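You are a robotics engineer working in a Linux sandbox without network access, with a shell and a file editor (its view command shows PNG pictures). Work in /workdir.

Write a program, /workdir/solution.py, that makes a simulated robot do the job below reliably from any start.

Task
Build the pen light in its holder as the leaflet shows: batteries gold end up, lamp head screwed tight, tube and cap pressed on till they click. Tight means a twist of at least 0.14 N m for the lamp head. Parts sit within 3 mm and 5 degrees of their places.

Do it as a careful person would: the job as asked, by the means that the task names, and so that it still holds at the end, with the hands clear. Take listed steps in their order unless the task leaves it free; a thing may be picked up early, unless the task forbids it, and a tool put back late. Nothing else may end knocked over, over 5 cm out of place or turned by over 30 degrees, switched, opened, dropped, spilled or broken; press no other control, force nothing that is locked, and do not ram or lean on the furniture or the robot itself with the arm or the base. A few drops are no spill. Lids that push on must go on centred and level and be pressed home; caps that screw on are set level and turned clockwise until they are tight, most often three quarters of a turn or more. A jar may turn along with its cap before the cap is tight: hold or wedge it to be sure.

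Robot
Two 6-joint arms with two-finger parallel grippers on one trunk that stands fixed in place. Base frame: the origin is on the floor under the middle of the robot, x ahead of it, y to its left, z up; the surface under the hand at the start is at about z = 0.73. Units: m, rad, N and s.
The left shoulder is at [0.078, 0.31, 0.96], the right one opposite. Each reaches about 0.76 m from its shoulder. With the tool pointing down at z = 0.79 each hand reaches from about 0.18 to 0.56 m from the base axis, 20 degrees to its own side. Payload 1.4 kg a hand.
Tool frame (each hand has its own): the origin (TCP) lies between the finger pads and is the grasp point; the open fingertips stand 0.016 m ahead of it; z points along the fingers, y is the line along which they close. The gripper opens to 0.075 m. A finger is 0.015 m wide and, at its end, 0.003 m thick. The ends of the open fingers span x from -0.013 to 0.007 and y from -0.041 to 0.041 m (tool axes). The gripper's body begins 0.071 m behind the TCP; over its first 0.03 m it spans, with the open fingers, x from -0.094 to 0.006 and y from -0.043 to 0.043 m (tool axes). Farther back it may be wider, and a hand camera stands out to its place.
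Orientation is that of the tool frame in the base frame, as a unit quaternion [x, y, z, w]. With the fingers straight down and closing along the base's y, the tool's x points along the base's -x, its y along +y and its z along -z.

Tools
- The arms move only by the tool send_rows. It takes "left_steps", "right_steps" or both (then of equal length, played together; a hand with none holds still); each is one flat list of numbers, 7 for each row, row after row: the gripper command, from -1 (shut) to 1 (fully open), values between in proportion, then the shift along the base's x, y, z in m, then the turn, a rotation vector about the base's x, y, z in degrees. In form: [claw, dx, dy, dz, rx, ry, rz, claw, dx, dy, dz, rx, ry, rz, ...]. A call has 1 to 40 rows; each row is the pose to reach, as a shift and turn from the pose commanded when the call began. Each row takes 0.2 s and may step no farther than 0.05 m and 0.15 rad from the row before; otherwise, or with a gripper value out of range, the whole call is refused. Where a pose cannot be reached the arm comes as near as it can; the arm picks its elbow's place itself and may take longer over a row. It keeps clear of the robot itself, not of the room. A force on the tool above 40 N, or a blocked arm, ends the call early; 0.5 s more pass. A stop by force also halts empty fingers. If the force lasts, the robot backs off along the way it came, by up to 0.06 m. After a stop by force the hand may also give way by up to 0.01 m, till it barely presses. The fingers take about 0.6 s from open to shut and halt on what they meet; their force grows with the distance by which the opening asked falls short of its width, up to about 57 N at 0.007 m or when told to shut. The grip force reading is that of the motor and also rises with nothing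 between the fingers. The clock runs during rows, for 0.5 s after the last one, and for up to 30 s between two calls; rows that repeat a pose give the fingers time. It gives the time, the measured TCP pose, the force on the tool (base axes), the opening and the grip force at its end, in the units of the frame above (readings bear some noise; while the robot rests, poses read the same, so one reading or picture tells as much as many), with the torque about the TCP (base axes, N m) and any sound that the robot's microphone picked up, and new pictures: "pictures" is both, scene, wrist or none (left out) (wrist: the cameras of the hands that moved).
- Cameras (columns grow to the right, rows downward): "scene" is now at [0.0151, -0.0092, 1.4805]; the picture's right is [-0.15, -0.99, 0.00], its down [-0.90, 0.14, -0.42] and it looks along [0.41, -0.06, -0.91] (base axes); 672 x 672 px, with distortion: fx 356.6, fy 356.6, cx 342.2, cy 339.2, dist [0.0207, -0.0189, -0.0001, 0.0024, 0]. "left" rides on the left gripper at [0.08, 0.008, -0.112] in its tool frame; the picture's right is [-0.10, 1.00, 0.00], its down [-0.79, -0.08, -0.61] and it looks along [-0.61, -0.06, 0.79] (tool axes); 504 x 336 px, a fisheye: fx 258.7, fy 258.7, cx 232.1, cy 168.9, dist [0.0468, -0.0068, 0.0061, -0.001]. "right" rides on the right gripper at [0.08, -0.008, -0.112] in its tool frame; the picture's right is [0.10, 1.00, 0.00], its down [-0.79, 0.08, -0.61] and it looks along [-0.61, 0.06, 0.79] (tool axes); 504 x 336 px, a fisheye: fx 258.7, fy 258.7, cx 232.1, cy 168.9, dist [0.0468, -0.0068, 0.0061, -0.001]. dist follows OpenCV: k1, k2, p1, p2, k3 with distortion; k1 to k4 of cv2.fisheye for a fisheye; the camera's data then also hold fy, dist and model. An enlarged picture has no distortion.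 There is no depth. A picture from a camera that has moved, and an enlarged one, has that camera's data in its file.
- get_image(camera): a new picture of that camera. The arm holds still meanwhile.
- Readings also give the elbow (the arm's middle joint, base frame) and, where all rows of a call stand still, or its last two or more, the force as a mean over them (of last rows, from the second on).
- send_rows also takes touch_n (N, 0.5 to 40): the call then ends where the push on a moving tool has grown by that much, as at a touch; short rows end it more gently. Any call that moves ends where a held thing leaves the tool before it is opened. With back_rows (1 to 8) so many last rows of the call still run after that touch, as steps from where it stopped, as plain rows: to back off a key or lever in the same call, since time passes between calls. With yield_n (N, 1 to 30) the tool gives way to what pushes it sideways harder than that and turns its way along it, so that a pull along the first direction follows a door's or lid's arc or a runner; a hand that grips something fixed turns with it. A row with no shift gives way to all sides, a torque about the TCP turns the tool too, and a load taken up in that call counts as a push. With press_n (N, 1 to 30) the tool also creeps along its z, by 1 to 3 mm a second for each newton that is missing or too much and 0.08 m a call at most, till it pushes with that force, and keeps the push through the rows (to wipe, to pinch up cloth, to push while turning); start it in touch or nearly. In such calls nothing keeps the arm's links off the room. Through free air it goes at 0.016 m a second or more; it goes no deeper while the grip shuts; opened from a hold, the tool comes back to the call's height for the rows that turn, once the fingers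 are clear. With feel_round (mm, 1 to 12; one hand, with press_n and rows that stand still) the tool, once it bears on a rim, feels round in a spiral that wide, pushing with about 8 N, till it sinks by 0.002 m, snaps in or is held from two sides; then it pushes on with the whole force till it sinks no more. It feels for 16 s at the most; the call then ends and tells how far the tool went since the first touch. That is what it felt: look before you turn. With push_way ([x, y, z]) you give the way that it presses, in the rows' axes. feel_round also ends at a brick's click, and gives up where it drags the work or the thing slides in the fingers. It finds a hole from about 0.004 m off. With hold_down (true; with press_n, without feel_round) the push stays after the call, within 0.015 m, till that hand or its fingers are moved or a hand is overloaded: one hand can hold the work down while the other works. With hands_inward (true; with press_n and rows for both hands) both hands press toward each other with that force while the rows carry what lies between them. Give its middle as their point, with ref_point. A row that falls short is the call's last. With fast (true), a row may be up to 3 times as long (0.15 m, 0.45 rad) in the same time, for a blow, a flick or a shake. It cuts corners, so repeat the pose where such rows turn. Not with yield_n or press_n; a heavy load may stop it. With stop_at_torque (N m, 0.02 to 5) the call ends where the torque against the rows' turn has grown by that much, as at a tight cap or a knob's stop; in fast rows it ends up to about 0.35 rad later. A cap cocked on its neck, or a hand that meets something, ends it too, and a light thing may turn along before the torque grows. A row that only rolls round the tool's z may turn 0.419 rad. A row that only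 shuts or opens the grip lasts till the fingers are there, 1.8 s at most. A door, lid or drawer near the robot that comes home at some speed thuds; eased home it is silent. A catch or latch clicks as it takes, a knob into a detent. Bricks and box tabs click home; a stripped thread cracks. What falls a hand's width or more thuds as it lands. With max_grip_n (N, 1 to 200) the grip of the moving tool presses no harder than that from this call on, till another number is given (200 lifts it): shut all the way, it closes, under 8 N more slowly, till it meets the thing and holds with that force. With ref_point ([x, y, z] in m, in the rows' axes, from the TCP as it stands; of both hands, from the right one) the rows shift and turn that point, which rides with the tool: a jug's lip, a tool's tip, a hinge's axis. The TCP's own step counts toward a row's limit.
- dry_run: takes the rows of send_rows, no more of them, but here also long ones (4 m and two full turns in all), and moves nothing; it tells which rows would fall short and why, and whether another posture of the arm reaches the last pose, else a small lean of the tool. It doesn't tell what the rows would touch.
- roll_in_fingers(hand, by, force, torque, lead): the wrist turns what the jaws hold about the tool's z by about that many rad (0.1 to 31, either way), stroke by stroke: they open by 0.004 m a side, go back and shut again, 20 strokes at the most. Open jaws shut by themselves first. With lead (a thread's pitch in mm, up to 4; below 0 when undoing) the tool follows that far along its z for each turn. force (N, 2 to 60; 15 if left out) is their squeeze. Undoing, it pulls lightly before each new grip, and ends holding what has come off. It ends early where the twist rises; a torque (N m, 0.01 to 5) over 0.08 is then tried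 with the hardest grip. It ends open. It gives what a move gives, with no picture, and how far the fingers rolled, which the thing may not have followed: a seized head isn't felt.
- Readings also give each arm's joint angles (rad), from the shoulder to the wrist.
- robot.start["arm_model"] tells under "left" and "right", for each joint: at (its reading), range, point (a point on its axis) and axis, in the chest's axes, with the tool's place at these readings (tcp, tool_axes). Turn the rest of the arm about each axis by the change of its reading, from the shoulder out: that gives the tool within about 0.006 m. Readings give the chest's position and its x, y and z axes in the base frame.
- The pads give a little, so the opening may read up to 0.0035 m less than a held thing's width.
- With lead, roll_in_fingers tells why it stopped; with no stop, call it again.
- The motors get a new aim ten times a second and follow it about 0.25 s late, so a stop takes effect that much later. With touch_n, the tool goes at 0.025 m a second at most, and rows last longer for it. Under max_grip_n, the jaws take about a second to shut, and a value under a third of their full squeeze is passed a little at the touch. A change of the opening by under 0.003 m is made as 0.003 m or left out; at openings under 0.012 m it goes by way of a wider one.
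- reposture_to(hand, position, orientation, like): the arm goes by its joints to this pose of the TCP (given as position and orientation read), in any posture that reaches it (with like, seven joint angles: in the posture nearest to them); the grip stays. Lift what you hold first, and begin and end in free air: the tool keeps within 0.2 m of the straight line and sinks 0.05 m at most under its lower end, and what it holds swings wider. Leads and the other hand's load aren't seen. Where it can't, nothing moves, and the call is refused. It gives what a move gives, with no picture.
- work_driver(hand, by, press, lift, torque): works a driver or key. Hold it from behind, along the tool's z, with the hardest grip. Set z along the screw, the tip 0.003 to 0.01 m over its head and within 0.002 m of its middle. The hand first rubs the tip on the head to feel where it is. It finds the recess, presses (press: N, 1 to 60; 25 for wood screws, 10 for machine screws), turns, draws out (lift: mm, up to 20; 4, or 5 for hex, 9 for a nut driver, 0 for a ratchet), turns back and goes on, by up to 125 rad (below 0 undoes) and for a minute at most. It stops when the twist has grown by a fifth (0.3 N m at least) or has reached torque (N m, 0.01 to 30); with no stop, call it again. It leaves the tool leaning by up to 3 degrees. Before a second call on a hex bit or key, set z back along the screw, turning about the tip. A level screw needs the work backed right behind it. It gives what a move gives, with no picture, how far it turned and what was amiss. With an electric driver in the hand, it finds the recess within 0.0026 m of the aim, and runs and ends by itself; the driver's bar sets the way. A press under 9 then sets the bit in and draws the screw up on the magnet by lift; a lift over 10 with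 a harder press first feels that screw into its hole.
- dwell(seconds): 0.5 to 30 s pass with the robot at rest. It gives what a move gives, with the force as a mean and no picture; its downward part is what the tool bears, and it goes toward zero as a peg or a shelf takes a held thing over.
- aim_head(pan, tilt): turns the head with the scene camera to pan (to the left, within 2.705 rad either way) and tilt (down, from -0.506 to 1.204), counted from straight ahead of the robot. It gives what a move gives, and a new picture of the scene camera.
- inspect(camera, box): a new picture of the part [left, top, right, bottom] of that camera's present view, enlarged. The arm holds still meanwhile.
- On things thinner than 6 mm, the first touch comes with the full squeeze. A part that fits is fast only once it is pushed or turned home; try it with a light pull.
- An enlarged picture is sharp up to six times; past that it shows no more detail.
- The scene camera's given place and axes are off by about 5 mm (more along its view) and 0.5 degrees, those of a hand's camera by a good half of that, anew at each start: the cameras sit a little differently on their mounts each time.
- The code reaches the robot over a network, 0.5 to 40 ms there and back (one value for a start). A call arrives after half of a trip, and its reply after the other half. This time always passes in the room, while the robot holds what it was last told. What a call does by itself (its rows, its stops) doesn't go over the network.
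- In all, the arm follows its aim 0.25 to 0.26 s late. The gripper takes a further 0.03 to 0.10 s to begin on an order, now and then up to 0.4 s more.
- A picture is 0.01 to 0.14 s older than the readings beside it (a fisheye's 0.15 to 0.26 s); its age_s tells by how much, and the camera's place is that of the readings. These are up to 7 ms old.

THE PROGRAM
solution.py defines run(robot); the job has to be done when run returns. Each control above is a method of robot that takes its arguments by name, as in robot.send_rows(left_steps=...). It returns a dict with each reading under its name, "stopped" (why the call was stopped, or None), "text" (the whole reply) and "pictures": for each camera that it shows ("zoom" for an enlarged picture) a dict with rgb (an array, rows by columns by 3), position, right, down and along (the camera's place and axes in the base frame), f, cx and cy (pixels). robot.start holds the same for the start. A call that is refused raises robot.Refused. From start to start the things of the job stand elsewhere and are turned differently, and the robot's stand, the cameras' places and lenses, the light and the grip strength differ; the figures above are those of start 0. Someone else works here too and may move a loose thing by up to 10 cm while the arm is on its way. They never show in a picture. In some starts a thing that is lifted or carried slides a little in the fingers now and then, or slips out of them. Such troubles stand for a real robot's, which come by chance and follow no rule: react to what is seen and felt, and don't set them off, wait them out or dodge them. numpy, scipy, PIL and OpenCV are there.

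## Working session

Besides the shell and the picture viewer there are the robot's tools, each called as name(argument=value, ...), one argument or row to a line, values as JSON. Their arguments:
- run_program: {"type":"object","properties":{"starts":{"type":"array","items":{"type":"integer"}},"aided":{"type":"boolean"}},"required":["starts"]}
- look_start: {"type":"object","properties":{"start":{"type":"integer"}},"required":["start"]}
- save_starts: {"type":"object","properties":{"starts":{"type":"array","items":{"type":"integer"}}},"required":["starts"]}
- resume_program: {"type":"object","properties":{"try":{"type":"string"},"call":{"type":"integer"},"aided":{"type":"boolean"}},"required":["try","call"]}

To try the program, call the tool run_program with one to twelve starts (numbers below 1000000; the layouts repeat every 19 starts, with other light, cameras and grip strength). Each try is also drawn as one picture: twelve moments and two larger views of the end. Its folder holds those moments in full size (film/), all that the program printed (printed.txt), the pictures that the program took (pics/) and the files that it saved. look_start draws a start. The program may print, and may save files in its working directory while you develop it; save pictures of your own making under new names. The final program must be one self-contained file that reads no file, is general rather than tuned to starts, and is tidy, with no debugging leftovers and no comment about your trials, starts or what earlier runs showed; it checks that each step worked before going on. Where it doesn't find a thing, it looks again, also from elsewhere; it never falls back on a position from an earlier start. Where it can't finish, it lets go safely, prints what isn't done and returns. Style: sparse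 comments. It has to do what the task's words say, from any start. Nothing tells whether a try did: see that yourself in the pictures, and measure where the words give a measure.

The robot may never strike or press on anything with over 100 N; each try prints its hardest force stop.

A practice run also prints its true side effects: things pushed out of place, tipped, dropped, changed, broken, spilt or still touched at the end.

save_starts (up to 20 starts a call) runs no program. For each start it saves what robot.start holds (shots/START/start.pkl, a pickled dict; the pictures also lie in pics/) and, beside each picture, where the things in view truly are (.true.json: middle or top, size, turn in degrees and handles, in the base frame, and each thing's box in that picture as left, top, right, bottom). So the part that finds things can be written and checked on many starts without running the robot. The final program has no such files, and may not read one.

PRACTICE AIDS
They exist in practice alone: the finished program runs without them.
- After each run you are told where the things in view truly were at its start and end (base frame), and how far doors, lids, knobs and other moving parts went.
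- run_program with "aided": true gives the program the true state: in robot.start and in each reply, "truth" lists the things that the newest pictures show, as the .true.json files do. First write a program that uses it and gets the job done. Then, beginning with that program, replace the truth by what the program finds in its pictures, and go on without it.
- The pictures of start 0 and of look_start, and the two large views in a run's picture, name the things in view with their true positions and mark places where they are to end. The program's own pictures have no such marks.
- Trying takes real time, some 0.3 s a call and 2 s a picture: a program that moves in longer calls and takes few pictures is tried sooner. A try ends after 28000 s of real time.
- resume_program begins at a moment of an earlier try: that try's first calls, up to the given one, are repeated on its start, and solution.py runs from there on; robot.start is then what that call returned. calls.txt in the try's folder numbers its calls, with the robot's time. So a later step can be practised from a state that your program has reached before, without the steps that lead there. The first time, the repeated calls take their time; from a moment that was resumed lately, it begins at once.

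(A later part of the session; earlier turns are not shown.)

```bash
cd /workdir && cat src/c_parts.py && dev/t 51 1190 1290 | cut -c1-220 | head -120
```

```text
# ---------------------------------------------------------------- the things of the job

def holder_shape():
    return Shape().box(-30, 30, -30, 30, 0, 36, DARK).box(-11.7, 11.7, -52, 52, 0, 4, DARK)


def battery_shape():
    profile = [(0, 0), (5.15, 0), (5.15, 31), (5.15, 43.6), (0, 43.6)]
    shape = Shape().lathe(profile, [GREEN, GREEN, GOLD, GOLD], {2: GREEN})
    return shape.drum(5.15, 0, 31).drum(5.15, 29, 43.6, False)


def grip_shape():
    body = [ring(7.5, -55, 10.5, 24), ring(7.5, -13.5, 10.5, 24), ring(6, -12, 10.5, 24)]
    neck = [(15.55, -12), (15.55, -4), (15.3, -3), (15.3, 0), (13.5, 0), (0, 0)]
    return (Shape().loft(body + [ring(0, -12, 0, 24)], [ANY] * 3).solid(body, False)
            .lathe(neck, [ANY, NONE, ANY, ANY, NONE], {4: LIGHT}).drum(15.3, -14, 0, False))


def head_shape():
    profile = [(0, 0), (18.9, 0), (19.3, 3), (19.3, 20.3), (18.9, 23.3), (14.5, 23.3), (14.5, 30.3),
               (13, 31.8), (0, 31.8)]
    return (Shape().lathe(profile, [DARK] * 5 + [ANY] * 3, {5: DARK})
            .drum(18.9, 0, 23.3).drum(14.3, 21, 30.5).drum(5.5, 30, 35.5, False))


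def tube_shape():
    profile = [(0, 0), (17, 0), (17, 3), (17, 109), (17, 112), (0, 112)]
    shape = Shape(opaque=False).lathe(profile, [ANY, ANY, GLASS, ANY, ANY], dict.fromkeys(range(1, 5), ANY))
    return shape.lathe([(14.9, 8), (14.9, 104)], [GLASS]).drum(17, 0, 112)


def liner_shape():
    profile = [(0, 0), (12.8, 0), (14.1, 0), (14.1, 100), (12.8, 100), (0, 100)]
    return Shape().lathe(profile, [NONE, RED, RED, RED, NONE], {1: LIGHT, 4: LIGHT}).drum(14.1, 0, 100)


def cap_shape():
    profile = [(0, 0), (17.4, 0), (19.8, 0), (19.8, 16.1), (17, 19), (0, 19)]
    return Shape().lathe(profile, [NONE] + [RED] * 4, {1: ANY}).drum(19.8, 0, 16.1).drum(17, 0, 19)


def finger_shape(sign):
    cuts = [(-88, 7, 2, 25, -57), (-51, 7, 1.5, 19, -40), (-37, 7.5, 1.2, 12.6, -25),
            (-18, 6.5, 0, 6.8, -2), (-10.8, 7.5, 0, 4.5, 6), (-3, 7.5, 0.1, 2.8, 16)]
    rings = [(rect(*cut) * [1, sign, 1])[::sign] for cut in cuts]
    shape = Shape().loft(rings + [np.tile(rings[-1].mean(0), (4, 1))], [NONE] * 2 + [DARK] * 4, spacing=0.0015)
    for pair in zip(rings, rings[1:]):
        shape.solid(pair)
    return shape


def palm_shape():
    camera = [(x, y, z) for x, z in [(92, -102), (68, -118), (74, -138), (100, -117)] for y in (-20, 20)]
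    shape = Shape().solid(camera)
    for *sides, low, high in [(-90, 7, -50, 50, -85, -57), (-75, -13, -31, 31, -200, -85),
                              (-13, 72, -15, 15, -140, -120)]:
        shape.solid([rect(*sides, low), rect(*sides, high)])
    return shape


class Kind:
    """A kind of thing. Its frame lies in the middle of its lower end, with z along its axis.

    rests: the tilts at which it can lie on a table, each with the turn after which it looks the same.
    holds: heights on its axis, each with the point of the tool that may go there and a cost."""

    def __init__(self, name, colour, shape, rests, holds=(), squeeze=25):
        self.name, self.colour, self.shape = name, colour, shape
        self.rests, self.holds, self.squeeze = rests, holds, squeeze
        self.radius, self.height = norm(shape.corners[:, :2]).max(), shape.corners[:, 2].max()
        self.end_for_end = pose(self.height * UP, exp_rot([np.pi, 0, 0]))

    def resting_poses(self, step, reversible=True):
        """How it can rest on a level surface, its middle over the origin."""
        for tilt, period in self.rests.items():
            period = period if reversible else period and 360
            R = exp_rot([0, np.radians(tilt), 0])
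            T = pose([-R[0, 2] * self.height / 2, 0, -(self.shape.corners @ R[2]).min()], R)
            yield from (spin(angle - period / 2) @ T for angle in range(0, period or 1, step))


PAD, PAD_END, PAD_TIP = np.array([[0.001, 0, 0.008], [0.004, 0, 0.0125], [0.001, 0, 0.019]])
HOLDER = Kind("holder", "dark", holder_shape(), {0: 180})
GRIP = Kind("grip", None, grip_shape(), {})
BLOCK = Kind("battery block", "block", Shape().box(-65, 65, -22, 22, 0, 18, ANY), {0: 180})
BATTERY = Kind("battery", "green", battery_shape(), {0: 0, 90: 360, 180: 0},
               [(0.037, PAD, 0), (0.038, PAD_END, 1)])
HEAD = Kind("lamp head", "dark", head_shape(), {0: 0, 90: 360, 161: 360},
            [(0.015, PAD, 0), (0.02, PAD_END, 2), (0.031, PAD_END, 7)])
TUBE = Kind("clear tube", "glass", tube_shape(), {0: 0, 90: 180},
            [(0.05, PAD, 0), (0.075, PAD, 0.5), (0.095, PAD, 0.7), (0.06, PAD_END, 3), (0.1, PAD_END, 4)])
LINER = Kind("pink liner", "pink", liner_shape(), {0: 0, 90: 180}, [(0.09, PAD, 0), (0.09, PAD_END, 3)], 10)
CAP = Kind("end cap", "pink", cap_shape(), {0: 0, 90: 360, 180: 0},
           [(0.013, PAD, 0), (0.012, PAD_END, 2), (0.006, PAD, 3), (0.014, PAD_TIP, 12)], 20)

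NECK = pose([0, 0, 0.091])  # the top of the grip, in its holder
TUBE_TOP = pose(TUBE.height * UP)
SLOTS = [pose([x, 0, 0.005]) for x in (-0.04, 0, 0.04)]
CHAMBERS = [spin(angle) @ pose([0.0075, 0, 0]) for angle in (0, 120, 240)]


class Part(Body):
    def __init__(self, kind, T, parent=None):
        super().__init__(kind.shape, T, parent)
        self.kind, self.reversible = kind, kind.rests.get(90) == 180

    @property
    def loose(self):
        return not self.parent or self.parent.kind is BLOCK

    def choose_top(self, way):
        """Of two ends that look alike, the one that lies that way is the top from now on."""
        if self.world[:3, 2] @ way < 0:
            self.T = self.T @ self.kind.end_for_end
        self.reversible = False
1191s v103 rl iner 0.93/166 0.91/79 0.55/113 0.78/305 [-1.9 -0.2 -0.8] * | [-2.9 1.2] 25.0 0.70 | [-0.4 1.7] 13.5 0.30 | [-0.1 0.5] 13.5 0.50 | [0.1 0.0] 13.5 0.60
1204s v104 rl iner 0.89/166 0.87/109 0.63/123 0.80/305 [0.1 -0.4 -0.8] * | [0.2 -0.2] 14.4 0.60
1211s v105 rl iner 0.87/167 0.91/161 0.80/147 0.73/306 [-1.4 -0.5 -0.1] * | depth 8.9 9.1 [-0.1 0.1 0.0] [0.7 -0.5]
1214s v106 rl iner 0.91/167 0.83/198 0.97/115 0.72/297 [0.7 -0.0 2.0] * | depth 32.0 29.9 [0.1 -0.9 0.0] [0.4 -0.3]
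1217s v107 rl iner 0.88/167 0.77/269 0.98/121 0.73/283 [0.1 0.6 -0.4] * | depth 50.9 51.3 [0.0 -1.1 0.0] [0.1 -0.2]
1220s v108 rl iner 0.92/166 0.79/316 0.98/122 0.78/281 [-0.4 0.7 -0.5] * | depth 69.3 69.8 [-0.2 0.3 0.0] [-0.3 -0.1] | sink 26.7 | sink 26.5 | sink 26.7 | sink 26.5 | PRINT Looking again: the pink liner doesn't slide do
1270s v109 l tube 0.84/493 0.93/196 [-0.1 1.3 17.7] * 
1270s v110 r tube 0.83/506 0.90/196 [1.0 -2.7 -0.6] * 
1270s v111 s tube 0.85/518 0.94/196 [-0.2 0.1 0.1] | seated True [-0.4 -0.7 25.3] [0.2 1.1]
1278s v112 r iner 0.91/427 [-0.4 -0.0 -0.2] 
1282s v113 r iner 0.90/196 [-0.0 0.2 0.9] | [0.1 -2.1] 8.5 0.40 | [-0.4 -0.6] 8.5 0.50 | grasp error [-0.2 -0.6 1.7 0.3 0.1 0.0]
```

```bash
cd /workdir && cat src/e_arm.py src/g_plan.py
```

```text
# ---------------------------------------------------------------- cameras and arms

TABLE_COLOUR = np.array([161.0, 148.0, 110.0])
STIFFNESS = np.array([80.0, 80, 80, 10, 10, 10])  # N m per rad
FRICTION = np.array([0.008, 0.029, 0.022, 0.021, 0.016, 0.016])  # rad that a joint trails its command
SAG = np.array([0, -0.005, -0.005, 0, 0, 0])
BACKLASH = np.array([0.003, 0.001, 0.001, 0.002, 0.002, 0.002])
SHOULDER_DOWN = np.eye(6)[1]
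STRETCHED = BEND + 0.45  # with the elbow straighter than this, it and the shoulder move only in jerks
SLACK = spread(1.5, 0.25)  # of the hand's true pose, beyond what the arm's calibration explains
OPEN = 0.075


class Setback(Exception):
    """A step went wrong and may be tried again."""


class Resistance(Setback):
    """A turn or a push was stopped by what it works against."""


class Camera(Body):
    def __init__(self, robot, name, picture, hand=None):
        u, _, v = np.linalg.svd(np.stack([picture[axis] for axis in ("right", "down", "along")], 1))
        super().__init__(None, pose(picture["position"], u @ v))
        self.attach(hand)
        self.robot, self.name, self.lens = robot, name, picture
        rgb = np.asarray(picture["rgb"])
        self.size = np.array(rgb.shape[1::-1])
        spots = self.pixels(np.mgrid[0.22:0.75:30j, -0.6:0.6:60j, TABLE:1].reshape(3, -1).T).astype(int)
        spots = spots[((spots >= 0) & (spots < self.size)).all(1)]
        colours = rgb[spots[:, 1], spots[:, 0]] + 1.0
        gain = TABLE_COLOUR / np.median(colours[colours.sum(1) > 0.7 * np.median(colours.sum(1))], 0)
        self.gain = gain / gain.mean()

    def pixels(self, points):
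        """Roughly where points lie in the whole picture."""
        local = apply(inv(self.world), points)
        angle = np.minimum(np.arctan2(norm(local[..., :2]), local[..., 2]), 1.5)[..., None]
        radius = angle if self.lens.get("model") == "fisheye" else np.tan(angle)
        return [self.lens["cx"], self.lens["cy"]] + self.lens["f"] * radius * unit(local[..., :2])

    def view(self, point, radius):
        half = self.lens["f"] * radius / norm(point - self.world[:3, 3])
        half = np.clip(half, self.size[0] / 12, self.size.min() / 2 - 1)
        middle = np.clip(self.pixels(point), half + 0.5, self.size - half - 0.5)
        reply = self.robot.inspect(camera=self.name, box=np.r_[middle - half, middle + half].tolist())
        return View(reply["pictures"]["zoom"], self, self.gain)


class Arm:
    """q holds the joints as read and aim as commanded; hand is where the tool is believed to truly be."""

    def __init__(self, robot, side, belief, arms):
        self.robot, self.side, self.belief, self.arms = robot, side, belief, arms
        self.q = self.aim = self.joints_in(robot.start)
        self.offset, self.sag, self.friction = np.zeros(6), SAG, FRICTION
        self.rocking = np.full(6, 1.8)
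        self.opening, self.width, self.held, self.snapped = OPEN, OPEN, None, False
        self.hand = Body(palm_shape(), tool_pose(side, self.q))
        self.fingers = [Body(finger_shape(sign), pose(), self.hand) for sign in (1, -1)]
        self.camera = Camera(robot, side, robot.start["pictures"][side], self.hand)
        self.foot = Body(None, pose())
        belief.reset(self, np.diag(np.radians([0.7, 0.6, 0.8, 4, 1.5, 2.5]) ** 2))
        belief.reset(self.foot, spread([15, 12, 7], 0))
        belief.reset(self.camera, spread(2.5, 0.25))
        belief.reset(self.hand, SLACK)
        belief.carry(self.hand, [self.foot, self], np.c_[np.eye(6), jacobian(side, self.q)], SLACK)
        self.read(robot.start)

    @property
    def other(self):
        return next(arm for arm in self.arms if arm is not self)

    def nudge(self, step):
        self.offset = self.offset + step

    def joints_in(self, reply):
        angles, mirror = reply[self.side + "_joint angles"], 1 if self.side == "right" else -1
        return np.array([mirror * angles[0], angles[1], angles[3], angles[4],
                         mirror * (np.pi / 2 - angles[5]), mirror * angles[6]])

    def pose_at(self, q):
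        return self.foot.T @ tool_pose(self.side, q + self.offset)

    def readings_for(self, poses):
        return joints_for(self.side, inv(self.foot.T) @ poses) - self.offset

    def joints(self, T):
        """The readings at which the hand truly has the pose T, going by where it truly is now."""
        q = self.readings_for(moved(T, gap(self.hand.T, self.pose_at(self.q))))
        if not ((q > Q_LOW + 0.02) & (q < Q_HIGH - 0.02)).all():
            raise Setback("a pose is out of reach")
        return q

    def rates(self, point):
        """How a point that rides with the hand moves with each joint."""
        _, points, axes = chain(self.side, self.q + self.offset)
        return np.cross(axes, point - points).T

    def read(self, reply, driven=False):
        old, new = self.q, self.joints_in(reply)
        new = np.where(driven | (np.abs(new - old) > 0.0035), new, old)  # an idle joint only rattles
        keep = np.exp(-np.abs(new - old).sum())
        self.hand.T = moved(self.pose_at(new), keep * gap(self.pose_at(old), self.hand.T))
        before, after = (jacobian(self.side, q + self.offset) for q in (old, new))
        weights = np.c_[keep * np.eye(6), (1 - keep) * np.eye(6), after - keep * before]
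        noise = (1 - keep ** 2) * SLACK + after * (driven * BACKLASH) ** 2 @ after.T
        self.belief.carry(self.hand, [self.hand, self.foot, self], weights, noise)
        self.q, self.reply, self.width = new, reply, reply[self.side + "_width"]
        for finger, sign in zip(self.fingers, (1, -1)):
            finger.T = pose([0, sign * self.width / 2, 0])

    def strides(self, start, end):
        step = gap(tool_pose(self.side, start), tool_pose(self.side, end))
        return np.linspace(start, end, int(max(norm(step[:3]) / 0.045, norm(step[3:]) / 0.14)) + 2)[1:]

    def play(self, path, **options):
        """Commands a row for each set of joint angles, or more where one would be too long."""
        path = np.clip([self.aim, *path], Q_LOW + 0.005, Q_HIGH - 0.005)
        path = np.concatenate([self.strides(*pair) for pair in zip(path, path[1:])])
        for at in range(0, len(path), 40):
            start, rows = tool_pose(self.side, self.aim), []
            for q in path[at:at + 40]:
                step = gap(start, tool_pose(self.side, q))
                rows += [2 * self.opening / OPEN - 1, *step[:3], *np.degrees(step[3:])]
            try:
                reply = self.robot.send_rows(**{self.side + "_steps": [float(x) for x in rows]}, **options)
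            except self.robot.Refused as refusal:
                raise Setback(f"a move was refused: {refusal}") from refusal
            self.read(reply, np.abs(path - self.q - self.sag).max(0) > 0.8 * self.friction)
            self.snapped |= "snap" in reply["text"] or "click" in reply["text"]
            stop = reply["stopped"] or "out of reach" * ("out of reach" in reply["text"])
            self.aim = q
            if reply["stopped"]:
                self.rebase(reply)
            if self.held and ("left the tool" in stop or self.width < 0.003):
                name, self.held = self.held.kind.name, None
                raise Setback(f"the {name} slipped out of the fingers")
            if stop:
                resisted = "torque" in stop or "blocked" in stop
                raise (Resistance if resisted else Setback)(f"the {self.side} arm: {stop}")

    def rebase(self, reply):
        """A stop makes both arms hold where they are. Sets this one's command to a known pose."""
        for arm in self.arms:
            arm.aim = arm.joints_in(reply)
        T = tool_pose(self.side, self.aim)
        with suppress(self.robot.Refused):
            self.read(self.robot.reposture_to(
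                hand=self.side, position=T[:3, 3].tolist(), like=list(reply[self.side + "_joint angles"]),
                orientation=Rotation.from_matrix(T[:3, :3]).as_quat().tolist()))
            note("rebased", mrad(self.q - self.aim))  #DBG

    def move(self, *stops, pace=1.0, rest=2, **options):
        """Commands straight joint paths through the stops, eased at both ends of each."""
        path = [self.aim]
        for stop in stops:
            start = path[-1]
            speeds = np.array([jacobian(self.side, q) @ (stop - start) for q in np.linspace(start, stop, 4)])
            count = int(max(norm(speeds[:, :3]).max() / 0.03, norm(speeds[:, 3:]).max() / 0.09) / pace) + 1
            share = np.arange(1, count + 1)[:, None] / count
            path += list(start + (stop - start) * share ** 2 * (3 - 2 * share))
        self.play(path[1:] + path[-1:] * rest, **options)

    def follow(self, *goals, force=0, **options):
        """Takes the joints through the goals, commanding each ahead by what its friction takes."""
        path = np.array([self.q, *goals])
        ways = np.clip(np.diff(path, axis=0) / 0.001, -1, 1)
        leads = self.sag + self.friction * ways + [self.lean(q, PAD, force) for q in goals]
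        self.move(self.q + leads[0], *(path[1:] + leads), **options)
        return ways[-1]

    def catch_up(self, goal):
        """Commands those joints further that friction has left short of the goal."""
        for _ in range(2):
            short = goal - self.q
            short *= (np.abs(short) > 0.008) & (short * (self.aim - self.q - self.sag) > 0)
            if short.any():
                self.move(self.aim + np.clip(short, -0.025, 0.025), pace=0.5)

    def sweep(self, *goals):
        """Follows a path through free air, and learns the friction from where the lighter joints stop."""
        way = self.follow(*goals).astype(int) * [1, 0, 1, 1, 1, 1]
        short = np.clip(goals[-1] - self.q, -0.01, 0.01)
        self.sag = self.sag + 0.15 * short * way ** 2
        self.friction = np.clip(self.friction + 0.15 * short * way, 0.6 * FRICTION, 1.6 * FRICTION)
        self.catch_up(goals[-1])

    def slide(self, T):
        """Moves the hand slowly and straight toward a true pose. Gives the joints aimed at."""
        step = gap(self.hand.T, T)
        count = int(max(norm(step[:3]) / 0.008, np.abs(self.joints(T) - self.q).max() / 0.025)) + 1
        goals = [self.joints(moved(self.hand.T, step * (k + 1) / count)) for k in range(count)]
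        self.follow(*goals, pace=0.5)
        return goals[-1]

    def glide(self, T):
        self.catch_up(self.slide(T))

    def over(self, goal, height):
        """The pose from which lowering the shoulder by that height leads to the goal."""
        twist = jacobian(self.side, self.joints(goal) + self.offset)[:, 1]
        return moved(goal, twist * height / twist[2])

    def trim(self, goal, tip, within):
        """Aims a point of the tool from just over its goal, so that lowering the shoulder takes it there.

        True if there was nothing to correct."""
        for count in range(4):
            here = apply(self.hand.T, tip)
            way, rates = apply(goal, tip) - here, self.rates(here)
            level = (np.eye(3) - np.outer(rates[:, 1] / rates[2, 1], UP))[:2]
            miss, effects = level @ way, level @ rates[:, 3:5]
            askew = norm(gap(self.hand.T, self.over(goal, -way[2]))[3:5])
            note("  miss", miss, "above", -way[2], "lean", round(np.degrees(askew), 1) + .1)  #DBG
            if norm(miss) < within and askew < 0.04 and 0.001 < -way[2] < 0.016:
                return count == 0
            change = np.linalg.solve(effects, miss)
            if askew + norm(change) < 0.04 and 0.003 < rates[2, 3:5] @ change - way[2] < 0.015:
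                needed = norm((effects * change).T) > 0.45 * within
                self.settle(self.q + [0, 0, 0, *change, 0], np.array([3, 4])[needed])
            else:
                if not 0.004 < (self.q - self.joints(goal))[1] * rates[2, 1] < 0.014:
                    self.glide(self.over(goal, 0.009))
                self.settle(self.joints(goal), [0, 2, 3, 4, 5])
        return False

    def dip(self, goal):
        """Inches the shoulder at least as low as the goal needs, and the wrist till the fingers point at it."""
        for within in np.linspace(0.0007, 0.0025, 30):
            here, axes, change = apply(self.hand.T, PAD), goal[:3, :3].T, np.zeros(6)
            way, rates = axes @ (apply(goal, PAD) - here), axes @ self.rates(here)
            change[[1, 3, 4]] = np.linalg.solve(rates[:, [1, 3, 4]], way)
            if change[1] < 0.002:
                change[[1, 3, 4]] = 0, *np.linalg.solve(rates[:2, 3:5], way[:2])
            sense = np.sign(change) * (norm((rates * change).T) > within)
            note("  dip", way, mrad(change), mrad(self.aim - self.q), "cam", float(apply(self.hand.T, PALM_POINTS)[:, 2].min() - TABLE))  #DBG
            if not sense.any():
                break
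            slack = np.maximum(0.5 * self.friction - sense * (self.aim - self.q - self.sag), 0)
            self.move(self.aim + sense * (slack + np.clip(np.abs(change), 0.003, 0.012)), pace=0.2)

    def turn(self, T, centre, angles, **options):
        """Takes the hand through the pose T turned by each angle about an upright axis."""
        self.follow(*(self.joints(pose(centre) @ spin(angle) @ pose(-centre) @ T) for angle in angles), **options)

    def settle(self, goal, joints):
        """Rocks the commands of some joints ever less about their goal, so that friction leaves them there."""
        chosen = np.isin(np.arange(6), joints)
        middle = np.where(chosen, goal, self.q) + self.sag
        swings = np.linspace(self.rocking, 0.8, 14) * chosen * self.friction * [1, 1, -1, 1, -1, 1]
        wanted = goal - self.q
        self.play([(self.aim + middle) / 2, middle, *(middle + swing * (-1) ** k for k, swing in enumerate(swings)),
                   middle, middle])
        short = chosen * (goal - self.q)
        stuck = chosen & (np.abs(short - wanted) < 0.25 * np.abs(wanted))
        self.rocking = np.clip(self.rocking + 0.25 * stuck - 0.03 * chosen, 1.8, 2.6)
        self.sag = self.sag + 0.5 * np.clip(short, -0.02, 0.02)

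    def lower(self, depth, force=4, within=0.001):
        """Lowers the tool by the shoulder alone, or till it meets about that force.

        If the shoulder has just gone down, the lead that it needed then is the measure of its friction."""
        begin = apply(self.hand.T, PAD)
        rate = -self.rates(begin)[2, 1]
        lead = friction = (self.aim - self.q - self.sag)[1]
        if lead < 0.6 * FRICTION[1]:
            lead, friction = 0.7 * FRICTION[1], 1.25 * FRICTION[1]
        aim = self.q + self.sag + lead * SHOULDER_DOWN
        for _ in range(9):
            left = apply(self.hand.T, PAD)[2] - begin[2] + depth
            if left < within or (aim - self.q - self.sag)[1] > friction + force * rate / STIFFNESS[1]:
                break
            before, aim = aim, aim + max(left / rate, 0.003) * SHOULDER_DOWN
            self.move(*np.linspace(before, aim, 4))

    def lean(self, q, point, force):
        """How far the commands must lie beyond the joints to bear straight down at a point of the tool."""
        T, points, axes = chain(self.side, q + self.offset)
        return -force * np.cross(axes, apply(T, point) - points)[:, 2] / STIFFNESS

    def push(self, point, way, forces):
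        """Lowers a point of the tool that far and bears down on it with each force in turn. True at a click."""
        start = self.q + self.sag
        start[1] += self.friction[1] - way / self.rates(point)[2, 1]
        lean = 1.12 * self.lean(self.q, apply(inv(self.hand.T), point), 1)  # the links give a little too
        for force in forces:
            ramp = np.arange(0, force + 1, 2)
            with suppress(Resistance):
                self.play(start + np.outer([*ramp, force, *ramp[::-1]], lean))
            note("pressed", force, apply(self.hand.T, PAD) - point)  #DBG
            if self.snapped:
                return True
        return False

    def relax(self):
        self.move(self.q + self.sag, pace=0.5)

    def set_jaws(self, opening, squeeze=200):
        self.opening = min(opening, OPEN)
        self.play([self.aim] * 3, max_grip_n=squeeze)


# ---------------------------------------------------------------- planning grasps and ways

SPIN_STEP = 6
SPINS = np.array([spin(angle) for angle in range(0, 360, SPIN_STEP)])
PALM_POINTS, FINGER_POINTS = palm_shape().cloud(0.022), finger_shape(1).cloud(0.02)
WRIST_POINTS = Shape().box(-92, -30, -29, 29, -29, 29, ANY).cloud(0.04)
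FOREARM_POINTS = Shape().box(-28, 28, -32, 32, -150, 25, ANY).cloud(0.04)
HOVER = 0.035
EASY_MARGIN = np.array([0.4, 0.4, 0.41, 0.4, 0.5, 0.4])  # rad from the joints' limits
LEAST_MARGIN = np.array([0.08, 0.08, 0.05, 0.08, 0.18, 0.08])

# start and goal are the part's poses, grasp is the tool's pose in the part's frame.
Plan = namedtuple("Plan", "cost arm grasp start goal", defaults=(np.inf, None, None, None, None))


def hand_points(opening):
    finger = FINGER_POINTS + [0, opening / 2, 0]
    return np.r_[PALM_POINTS, finger, finger * [1, -1, 1]]


def wide_enough(kind):
    return 2 * kind.radius + 0.02


def apply_each(poses, points):
    return points @ poses[:, :3, :3].transpose(0, 2, 1) + poses[:, None, :3, 3]


def arm_points(arm, poses, local):
    """For each tool pose, where these points of the tool lie, and points of the wrist and forearm."""
    wrists, bends = wrist_pose(arm.side, poses), np.nan_to_num(joints_for(arm.side, poses)[:, 3:4]) + BEND
    forearms = wrists @ pose(-WRIST * UP)
    forearms[:, :3, :3] = wrists[:, :3, :3] @ Rotation.from_euler("y", -bends).as_matrix()
    return np.hstack([apply_each(poses, local), apply_each(wrists, WRIST_POINTS), apply_each(forearms, FOREARM_POINTS)])


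def blindness(arm, sights):
    """A cost for lines of sight, given as points in the tool frame, that the hand is in the way of."""
    return 100 * np.clip(0.025 - arm.hand.shape.distance(sights).min(1), 0, 0.035)


def ways_round(part, T):
    """Poses that differ from T only by the part's symmetry."""
    ends = [pose(), part.kind.end_for_end] if part.reversible else [pose()]
    return np.concatenate([T @ end @ SPINS for end in ends])


@lru_cache
def grasps(kind):
    """Tool poses in the part's frame, each with its cost."""
    turns = tool_axes(0, np.arange(-180, 180, 4 if kind.height > 0.04 else 1.5))
    options = [(pose(height * UP - R @ pad, R), cost) for height, pad, cost in kind.holds for R in turns]
    return [(grasp, cost) for grasp, cost in options if kind.shape.distance(apply(grasp, PALM_POINTS)).min() > 0.01]


class Planner:
    def __init__(self, scene):
        self.scene = scene
        self.failures = []  # arms and tool poses that didn't get round a part

    def room(self, points, ignored):
        """How far the points lie from whatever is on the table, or from just under its top."""
        scene = self.scene
        cells = np.moveaxis((points - np.r_[BENCH[0], TABLE]) / CELL, -1, 0)
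        free = ndimage.map_coordinates(scene.distances, cells, order=1, mode="nearest")
        free = np.minimum(free, points[..., 2] - TABLE + 0.003)
        for body in scene.things + scene.hands:
            if not any(link in ignored for link in body.lineage()):
                near = norm(points - body.middle) < body.radius + 0.04
                free[near] = np.minimum(free[near], body.shape.distance(apply(inv(body.world), points[near])))
        return free

    def strain(self, arm, poses, seat=None):
        """A cost that grows as the joints near their limits, at the poses or hovering over them."""
        motions = seat.approach(arm) if seat else [pose(HOVER * UP)]
        q = arm.readings_for(np.array([poses] + [motion @ poses for motion in motions]))
        margin = np.nan_to_num(np.minimum(q - Q_LOW, Q_HIGH - q)).min(0)
        tight = np.maximum(EASY_MARGIN - margin, 0) ** 2
        cost = (25 * tight + 200 * tight ** 2).sum(-1) + 0.3 * q[0, ..., 4] ** 2
        return np.where((margin > LEAST_MARGIN).all(-1), cost, np.inf)

    def costs(self, arm, poses, part, seat=None):
        """The strain of each tool pose, and a cost for coming close to anything but the part."""
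        cost = self.strain(arm, poses, seat)
        fine = np.isfinite(cost)
        if fine.any():
            points = arm_points(arm, poses[fine], hand_points(wide_enough(part.kind)))
            doubt = np.minimum(0.001 + 0.07 * norm(points - apply_each(poses[fine], PAD_END[None])), 0.016)
            spare = (self.room(points, [arm.hand, part]) / doubt).min(1)
            cost[fine] += np.where(spare > 0.5, 3 * np.maximum(2 - spare, 0) ** 2, np.inf)
        for failed, T in self.failures:
            cost += 4 * (failed is arm) * (np.abs((poses - T) * [1, 1, 1, 6]).max((1, 2)) < 0.35)
        return cost

    def carrier(self, part, goals, seat=None, sweep=0, care=1.0):
        """A function that gives the best way to bring the part from a pose to one of the goals.

        sweep: by how many degrees it is to be turned clockwise there.
        care: how much a firm hold counts, and views of the part's lower end."""
        holds, hold_costs = map(np.array, zip(*grasps(part.kind)))
        options = []
        for arm in self.scene.arms:
            seen = np.linalg.inv(holds @ arm.camera.T)
            aside = np.clip(-np.arctan2(seen[:, 1, 3], seen[:, 2, 3]) - 0.5, 0, 0.4)
            end_on = (unit(seen[:, :3, 3]) * seen[:, :3, 2]).sum(1) ** 16
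            costs = care * (hold_costs + 15 * aside + 5 * end_on)
            least = costs + self.strain(arm, goals @ holds[:, None], seat).min(1)
            options += [(least[k], costs[k], arm, k) for k in np.flatnonzero(np.isfinite(least))]
        options.sort(key=lambda option: option[0])

        @lru_cache(None)
        def leaving(arm, k):
            poses, sight = goals @ holds[k], np.linspace(goals[0, :3, 3], arm.other.camera.world[:3, 3], 20)
            costs = self.costs(arm, poses, part, seat)
            if seat:
                costs += blindness(arm, (sight - poses[:, None, :3, 3]) @ poses[:, :3, :3])
            costs = np.max([np.roll(costs, n) for n in range(round(sweep / SPIN_STEP) + 1)], 0)
            return costs.min(), goals[costs.argmin()]

        def carry(start, limit=np.inf):
            starts, best = ways_round(part, start), Plan(limit)
            for least, cost, arm, k in options:
                if least >= best.cost:
                    break
                strain = self.strain(arm, starts @ holds[k]).min()
                if least + strain < best.cost and cost + leaving(arm, k)[0] + strain < best.cost:
                    taking, (onward, goal) = self.costs(arm, starts @ holds[k], part), leaving(arm, k)
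                    if cost + taking.min() + onward < best.cost:
                        best = Plan(cost + taking.min() + onward, arm, holds[k], starts[taking.argmin()], goal)
            return best

        return carry

    def in_place(self, part):
        """The best way to take hold of a part where it is."""
        plan = self.carrier(part, part.world @ SPINS)(part.world)
        if not plan.arm:
            raise Setback(f"there is no room to take hold of the {part.kind.name}")
        return plan._replace(start=plan.goal)

    def vantage(self, arm, point, sink):
        """Joints at which the hand's camera has a close, level view of the pen, while the other hand may sink."""
        other, R, rise = arm.other, tool_axes(0, 52), TABLE + 0.205 - point[2]
        stands = [pose([-away, 0, rise] - R @ arm.camera.T[:3, 3], R) for away in (0.27, 0.32, 0.38)]
        poses = np.concatenate([pose(point) @ SPINS @ stand for stand in stands])
        eyes, points = (poses @ arm.camera.T)[:, :3, 3], arm_points(arm, poses, hand_points(OPEN))
        room = self.room(np.concatenate([points, points + sink * UP], 1), [arm.hand]).min(1)
        costs = (self.strain(arm, poses) + 100 * np.maximum(0.06 - room, 0) + 10 * norm(eyes - point)
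                 + blindness(other, apply(inv(other.hand.T), np.linspace(point, eyes, 20, axis=1)))
                 + (unit(eyes - point) @ unit(other.camera.world[:3, 3] - point)) ** 2)
        note("vantage", arm.side, float(costs.min()) + .1, float(room[costs.argmin()]), costs.argmin() * 6)  #DBG
        return arm.joints(poses[costs.argmin()]) if costs.min() < 8 else arm.q

    def berths(self, part):
        """Poses in which the part can be left on a free spot of the table, each with a cost."""
        grid = np.mgrid[0.32:0.58:0.04, -0.4:0.41:0.04, TABLE:1].reshape(3, -1).T
        rings = np.array([ring(radius, 0.012, count=24) for radius in np.arange(0, 0.11, 0.015)])
        free = self.room(grid[:, None, None] + rings, [part] + self.scene.hands).min(2) > 0.014
        sizes, spots = 0.015 * np.logical_and.accumulate(free, 1).sum(1), []
        for k in np.argsort(0.05 * norm(np.abs(grid) - [0.42, 0.2, TABLE]) - sizes):
            if sizes[k] > part.radius + 0.01 and all(norm(grid[k] - spot) > 0.11 for spot in spots):
                spots.append(grid[k])
        slim = part.kind.height / part.kind.radius
        return [(pose(spot) @ T, 0.25 * T[2, 2] ** 2 * slim + 3 * (1 - T[2, 2]) / slim)
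                for spot in spots[:6] for T in part.kind.resting_poses(30, part.reversible)]

    def detour(self, part, carry_on, limit):
        """The best way to lay the part where it can be taken better. The cost includes the way on from there."""
        carry_back, best = self.carrier(part, ways_round(part, part.world), care=0.3), Plan(limit)
        for T, cost in sorted(self.berths(part), key=lambda berth: berth[1]):
            back = carry_back(T, best.cost - cost)
            if back.arm:
                cost += back.cost + carry_on(T, min(best.cost - cost - back.cost, 40)).cost
                if cost < best.cost - 0.01:
                    best = back._replace(cost=cost, start=back.goal, goal=back.start)
        return best

    def berth_for_held(self, arm):
        part, best = arm.held, (np.inf, None)
        for T, cost in self.berths(part):
            goals = ways_round(part, T)
            costs = cost + self.costs(arm, raised(goals, 0.004) @ inv(part.T), part)
            if costs.min() < best[0]:
                best = costs.min(), goals[costs.argmin()]
        if best[1] is None:
            raise Setback(f"there is no room to put the {part.kind.name} down")
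        return best[1]

    def route(self, arm, goal):
        """Joint stops that lead to the goal, with the arm lifted at the shoulder as far as is needed."""
        local = hand_points(arm.width)
        if arm.held:
            local = np.r_[local, apply(arm.held.T, arm.held.shape.cloud(0.015))]

        def clearance(path):
            poses = np.array([arm.pose_at(q) for q in path])
            return poses[:, :3, 3], self.room(arm_points(arm, poses, local), [arm.hand]).min(1)

        ends = list(zip(*clearance([arm.q, goal])))

        def shortfall(a, b, count):
            places, room = clearance(np.linspace(a, b, count))
            wanted = np.min([clear - 0.004 + 0.15 * norm(places - end) for end, clear in ends], 0)
            return max((np.minimum(wanted, 0.035) - room).max(), 0)

        lifts = np.outer([0, 0.08, 0.18, 0.3, 0.45, 0.65], -SHOULDER_DOWN)
        outs, ins = ([(q + lift, shortfall(q, q + lift, 8), -lift[1]) for lift in lifts] for q in (arm.q, goal))
        routes = [(max(bad_out, bad_in, shortfall(a, b, 24)) + 0.003 * (up + down), a, b)
                  for a, bad_out, up in outs for b, bad_in, down in ins]
        return [*min(routes, key=lambda route: route[0])[1:], goal]
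```

```bash
cd /workdir && grep -n -E "sink|TRUE.*liner" runs/073_start51/log.txt | cut -c1-260 | sed -n 1,60p; for r in runs/07[23]_* runs/067_*; do echo -n "$r: "; grep -o "sink [0-9.]*" $r/log.txt | tr '\n' ' '; echo; done; cat dev/exp18.py; cat dev/state.py
```

```text
312:1226s sink 26.7mm
313:1233s sink 26.5mm
314:1241s sink 26.7mm
315:1248s sink 26.5mm
326:1294s sink 33.0mm
336:1330s sink 33.0mm
346:1362s sink 33.0mm
355:1394s sink 33.0mm
365:1430s sink 33.0mm
375:1464s sink 33.0mm
runs/072_start27: sink 0.00 
runs/072_start36: sink 0.00 
runs/072_start37: sink 0.00 
runs/072_start38: sink 0.00 
runs/072_start39: sink 0.00 
runs/072_start40: sink 0.00 
runs/072_start41: sink 0.00 
runs/072_start42: sink 0.00 
runs/072_start43: sink 0.00 
runs/072_start44: sink 0.00 
runs/073_start45: sink 0.00 
runs/073_start46: sink 0.3 
runs/073_start47: sink 0.00 
runs/073_start48: sink 0.00 
runs/073_start49: sink 0.00 
runs/073_start50: sink 0.7 
runs/073_start51: sink 26.7 sink 26.5 sink 26.7 sink 26.5 sink 33.0 sink 33.0 sink 33.0 sink 33.0 sink 33.0 sink 33.0 
runs/073_start52: sink 0.00 
runs/073_start53: sink 0.00 
runs/073_start54: sink 0.00 
runs/073_start55: sink 0.00 
runs/073_start56: sink 0.00 
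runs/067_start21: sink 0.00 
runs/067_start27: 
runs/067_start29: sink 0.00 
runs/067_start30: sink 0.00 
runs/067_start31: sink 0.00 
runs/067_start32: sink 0.00 
runs/067_start33: sink 0.8 
runs/067_start34: sink 0.00 

def run(robot):
    robot=_Robot(robot); H,tube=_restore(robot); S=H.scene
    def f(handler,seat,part,arm):
        if arm:
            _print(truth(H,'pink liner','tube'))
            arm.turn(arm.hand.T, seat.base.world[:3, 3], np.linspace(0, 19, 8)[1:])
            _print(truth(H,'pink liner','tube')); raise Setback('test')
        _print(truth(H,'pink liner','tube'))
        let_sink(handler,seat,part,arm)
    try:
        install(H, LINER, Seat(tube, TUBE_TOP, 0.07, 0.104, turn=22), f)
        _print(truth(H,'pink liner','tube'))
    except Exception: _print(_tb.format_exc()[-400:])
# state.py RUN KIND : replays a run up to the install of KIND and writes tmp/state_RUN_KIND.py
exec(open('/workdir/dev/replay.py').read())
import io,base64,zlib
G,R=load(sys.argv[1]); inst=G['install']; kinds=sys.argv[2:]
def hook(handler,kind,seat,*a,**kw):
    if kind is G[kinds[0]]:
        names={id(v):k for k,v in G.items() if isinstance(v,(type,G['Kind'])) and k[0].isupper() and k not in('Rotation','ConvexHull')}
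        class P(pickle.Pickler):
            def persistent_id(s,o):
                if isinstance(o,G['_Robot']): return 'robot'
                if isinstance(o,np.ndarray) and o.dtype==np.uint8: return 'None'
                return names.get(id(o))
        i=max(j for j in range(R.i) if R.L[j][0] not in ("inspect","get_image"))+1
        b=io.BytesIO(); d=handler.scene.distances; handler.scene.distances=None; P(b).dump((handler.scene,seat.base)); handler.scene.distances=d
        open(f'/workdir/tmp/state_{sys.argv[1]}_{kinds[0]}.py','w').write(f'\n_STATES[{R.L[i-1][2]["time"]:.0f}]={base64.b64encode(zlib.compress(b.getvalue()))!r}\n')
        print(sys.argv[1],kinds.pop(0),'call',i,'time',R.L[i-1][2]['time'])
        if not kinds: raise Done()
    return inst(handler,kind,seat,*a,**kw)
G['install']=hook; G['Scene'].confirm=G['_confirm']; go(G,R)
```

```bash
cd /workdir && sed -n 295,330p runs/073_start51/log.txt | cut -c1-250; cat dev/hooks.py; ls runs/073_start51; grep -n -E "^ *[0-9]+" runs/073_start51/calls.txt | awk '$0 ~ /12[1-5][0-9]\./' | cut -c1-200 | head -40
```

```text
1184s    v102 rl iner 0.87/165 0.82/134 0.72/86 0.77/307 [2.2 0.2 0.6] * 
1184s depth -1.5mm -2.6mm [-0.5 0.3 0.0] [-9.7 3.5]
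1191s    v103 rl iner 0.93/166 0.91/79 0.55/113 0.78/305 [-1.9 -0.2 -0.8] * 
1191s   miss [-2.9 1.2] above 25.0mm lean 0.70
1196s   miss [-0.4 1.7] above 13.5mm lean 0.30
1200s   miss [-0.1 0.5] above 13.5mm lean 0.50
1204s   miss [0.1 0.0] above 13.5mm lean 0.60
1204s    v104 rl iner 0.89/166 0.87/109 0.63/123 0.80/305 [0.1 -0.4 -0.8] * 
1204s   miss [0.2 -0.2] above 14.4mm lean 0.60
1211s    v105 rl iner 0.87/167 0.91/161 0.80/147 0.73/306 [-1.4 -0.5 -0.1] * 
1211s depth 8.9mm 9.1mm [-0.1 0.1 0.0] [0.7 -0.5]
1214s    v106 rl iner 0.91/167 0.83/198 0.97/115 0.72/297 [0.7 -0.0 2.0] * 
1214s depth 32.0mm 29.9mm [0.1 -0.9 0.0] [0.4 -0.3]
1217s    v107 rl iner 0.88/167 0.77/269 0.98/121 0.73/283 [0.1 0.6 -0.4] * 
1217s depth 50.9mm 51.3mm [0.0 -1.1 0.0] [0.1 -0.2]
1220s    v108 rl iner 0.92/166 0.79/316 0.98/122 0.78/281 [-0.4 0.7 -0.5] * 
1220s depth 69.3mm 69.8mm [-0.2 0.3 0.0] [-0.3 -0.1]
1226s sink 26.7mm
1233s sink 26.5mm
1241s sink 26.7mm
1248s sink 26.5mm
1251s PRINT Looking again: the pink liner doesn't slide down.
1270s    v109 l tube 0.84/493 0.93/196 [-0.1 1.3 17.7] * 
1270s    v110 r tube 0.83/506 0.90/196 [1.0 -2.7 -0.6] * 
1270s    v111 s tube 0.85/518 0.94/196 [-0.2 0.1 0.1]  
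1270s seated True [-0.4 -0.7 25.3] [0.2 1.1]
1278s    v112 r iner 0.91/427 [-0.4 -0.0 -0.2]  
1282s    v113 r iner 0.90/196 [-0.0 0.2 0.9]  
1282s   miss [0.1 -2.1] above 8.5mm lean 0.40
1286s   miss [-0.4 -0.6] above 8.5mm lean 0.50
1290s grasp error [-0.2 -0.6 1.7 0.3 0.1 0.0]
1294s sink 33.0mm
1304s    v114 l tube 0.85/513 0.94/196 [-0.7 -0.1 17.0] * 
1304s    v115 r tube 0.82/511 0.90/196 [0.8 -2.0 0.2] * 
1304s    v116 s tube 0.86/523 0.93/196 [-0.1 -0.0 0.1]  
1304s seated True [-0.4 -0.7 25.3] [0.2 1.1]

# ======== development hooks
import time as _time, traceback as _tb, pickle as _pk
from PIL import Image as _Image
_S = dict(n=0, t=0, truth={}, job=None, said=set())
def _fmt(x):
    if isinstance(x, np.ndarray):
        k = np.array([1e3] * 3 + [57.3] * 3)[:len(x)]
        return "[" + " ".join(f"{v:.1f}" for v in x * k) + "]"
    if isinstance(x, float) and abs(x) < 0.099 and x: return f"{x * 1e3:.1f}mm"
    if isinstance(x, float): return f"{x:.2f}"
    return str(x)
def note(*a): print(f"{_S['t']:.0f}s", *map(_fmt, a))
def mrad(q): return str(np.round(np.array(q) * 1e3).astype(int).tolist())
def truth(job, *names):
    r = job.scene.camera.robot
    if 'truth' not in r.start: return ''
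    r.get_image(camera='scene'); t = _S['truth']; t = t['things'] if isinstance(t, dict) else t; out = 'TRUE'
    for n in names:
        c = [x for x in t if x['name'].endswith(n)]
        if c: x = max(c, key=lambda x: x['centre'][2]); out += f" {n[-4:]} {mrad(x['centre'])} y{x['yaw']:.0f} t{x['tilt']}"
    return out
def _overlay(view, bodies, occ):
    im = np.clip(view.rgb, 0, 255).astype(np.uint8).copy()
    for b in bodies:
        o = Outline(view, b, occ)
        if not len(o): continue
        off, cl = o.offsets(1.5)
        for u, f, c in zip(o.pixels, off, cl):
            cv2.circle(im, tuple(np.round(u * 8).astype(int).tolist()), 9, (0, 255, 0) if abs(f) < 1.5 and c > .15 else (255, 0, 0), -1, cv2.LINE_AA, 3)
    return im[::-1, ::-1] if view.camera.world[2, 1] > 0 else im
_confirm = Scene.confirm
def _c(self, views, *groups, **k):
    view = views[0]; b = groups[-1][0]; before = inv(view.camera.world) @ b.world; snap = {'n': 0}
    def shot():
        snap['im'] = np.hstack([cv2.resize(np.ascontiguousarray(_overlay(v, sum(groups, []), self.things + self.hands)), (view.size, view.size)) for v in views]); snap['t'] = [self.tally([v], g) for v in views for g in groups]
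        snap['d'] = view.camera.world[:3, :3] @ gap(before, inv(view.camera.world) @ b.world)[:3]
    def match(v, *g):
        f = Scene.match(self, v, *g); shot(); snap['n'] += 1
        return f
    self.match = match
    try: ok = _confirm(self, views, *groups, **k)
    finally: del self.match
    if ok: shot()
    _S['n'] += 1; a = groups[0][0]
    _Image.fromarray(snap['im']).save(f"v{_S['n']:03}.jpg", quality=88)
    note(f"   v{_S['n']} {''.join(v.camera.name[0] for v in views)} {a.kind.name[-4:] if a.kind else ''}", *[f"{a / n:.2f}/{n}" for a, n in snap['t']], snap['d'], '*' * (snap['n'] - 1), "" if ok else "REJECTED")
    return ok
Scene.confirm = _c
class _Robot:
    def __init__(s, r): s.r = r; s.start = r.start; s.Refused = r.Refused; _pk.dump(dict(r.start), open('replies.pkl', 'wb'))
    def __getattr__(s, name):
        def call(**k):
            r = getattr(s.r, name)(**k); _S['t'] = r.get('time', _S['t'])
            _pk.dump((name, k, {**r, 'pictures': {c: {**p, 'rgb': None} for c, p in r.get('pictures', {}).items()}}), open('replies.pkl', 'ab'))
            if r.get('truth'): _S['truth'] = r['truth']
            if name not in ('inspect', 'aim_head', 'get_image'):
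                ex = [l for l in r['text'].split('\n') if l and not l.startswith(('left_', 'left joints', 'right_', 'right joints', 'chest', 'head', 'time', 'stops so'))]
                ex = [l for l in ex if l not in _S.setdefault('said', set()) or 'heard' in l or 'stopped' in l]; _S['said'].update(ex)
                if ex: note('TEXT', ' | '.join(ex)[:300])
            return r
        return call
_run = run
_print = print
def print(*a, **k):
    _print(*a, **k)
    if 'file' not in k: note('PRINT', *a)
def run(robot):
    t = _time.process_time()
    try: _run(_Robot(robot))
    except Exception: print(_tb.format_exc()[-900:])
    note('cpu', int(_time.process_time() - t))
_STATES = {}
def _restore(robot):
    import io, base64, zlib
    class U(_pk.Unpickler):
        def persistent_load(s, k): return robot if k == 'robot' else eval(k)
    t = min(_STATES, key=lambda t: abs(t - robot.start['time']))
    scene, base = U(io.BytesIO(zlib.decompress(base64.b64decode(_STATES[t])))).load()
    return Handler(scene), base
calls.txt
film
film.png
log.txt
pics
printed.txt
replies.pkl
solution.py
v001.jpg
v002.jpg
v003.jpg
v004.jpg
v005.jpg
v006.jpg
v007.jpg
v008.jpg
v009.jpg
v010.jpg
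v011.jpg
v012.jpg
v013.jpg
v014.jpg
v015.jpg
v016.jpg
v017.jpg
v018.jpg
v019.jpg
v020.jpg
v021.jpg
v022.jpg
v023.jpg
v024.jpg
v025.jpg
v026.jpg
v027.jpg
v028.jpg
v029.jpg
v030.jpg
v031.jpg
v032.jpg
v033.jpg
v034.jpg
v035.jpg
v036.jpg
v037.jpg
v038.jpg
v039.jpg
v040.jpg
v041.jpg
v042.jpg
v043.jpg
v044.jpg
v045.jpg
v046.jpg
v047.jpg
v048.jpg
v049.jpg
v050.jpg
v051.jpg
v052.jpg
v053.jpg
v054.jpg
v055.jpg
v056.jpg
v057.jpg
v058.jpg
v059.jpg
v060.jpg
v061.jpg
v062.jpg
v063.jpg
v064.jpg
v065.jpg
v066.jpg
v067.jpg
v068.jpg
v069.jpg
v070.jpg
v071.jpg
v072.jpg
v073.jpg
v074.jpg
v075.jpg
v076.jpg
v077.jpg
v078.jpg
v079.jpg
v080.jpg
v081.jpg
v082.jpg
v083.jpg
v084.jpg
v085.jpg
v086.jpg
v087.jpg
v088.jpg
v089.jpg
v090.jpg
v091.jpg
v092.jpg
v093.jpg
v094.jpg
v095.jpg
v096.jpg
v097.jpg
v098.jpg
v099.jpg
v100.jpg
v101.jpg
v102.jpg
v103.jpg
v104.jpg
v105.jpg
v106.jpg
v107.jpg
v108.jpg
v109.jpg
v110.jpg
v111.jpg
v112.jpg
v113.jpg
v114.jpg
v115.jpg
v116.jpg
v117.jpg
v118.jpg
v119.jpg
v120.jpg
v121.jpg
v122.jpg
v123.jpg
v124.jpg
v125.jpg
v126.jpg
v127.jpg
v128.jpg
v129.jpg
v130.jpg
v131.jpg
v132.jpg
v133.jpg
v134.jpg
v135.jpg
v136.jpg
v137.jpg
v138.jpg
v139.jpg
v140.jpg
v141.jpg
569:569 1210.6 s send_rows
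570:570 1210.6 s inspect
571:571 1210.6 s inspect
572:572 1213.8 s send_rows
573:573 1213.8 s inspect
574:574 1213.9 s inspect
575:575 1216.7 s send_rows
576:576 1216.7 s inspect
577:577 1216.8 s inspect
578:578 1219.5 s send_rows
579:579 1219.5 s inspect
580:580 1219.5 s inspect
581:581 1221.7 s send_rows
582:582 1223.0 s send_rows
583:583 1225.5 s send_rows
584:584 1228.1 s send_rows
585:585 1229.2 s send_rows
586:586 1230.6 s send_rows
587:587 1233.1 s send_rows
588:588 1235.6 s send_rows
589:589 1236.8 s send_rows
590:590 1238.1 s send_rows
591:591 1240.7 s send_rows
592:592 1243.2 s send_rows
593:593 1244.3 s send_rows
594:594 1245.7 s send_rows
595:595 1248.2 s send_rows
596:596 1250.7 s send_rows
597:597 1253.3 s send_rows
598:598 1259.6 s send_rows
```

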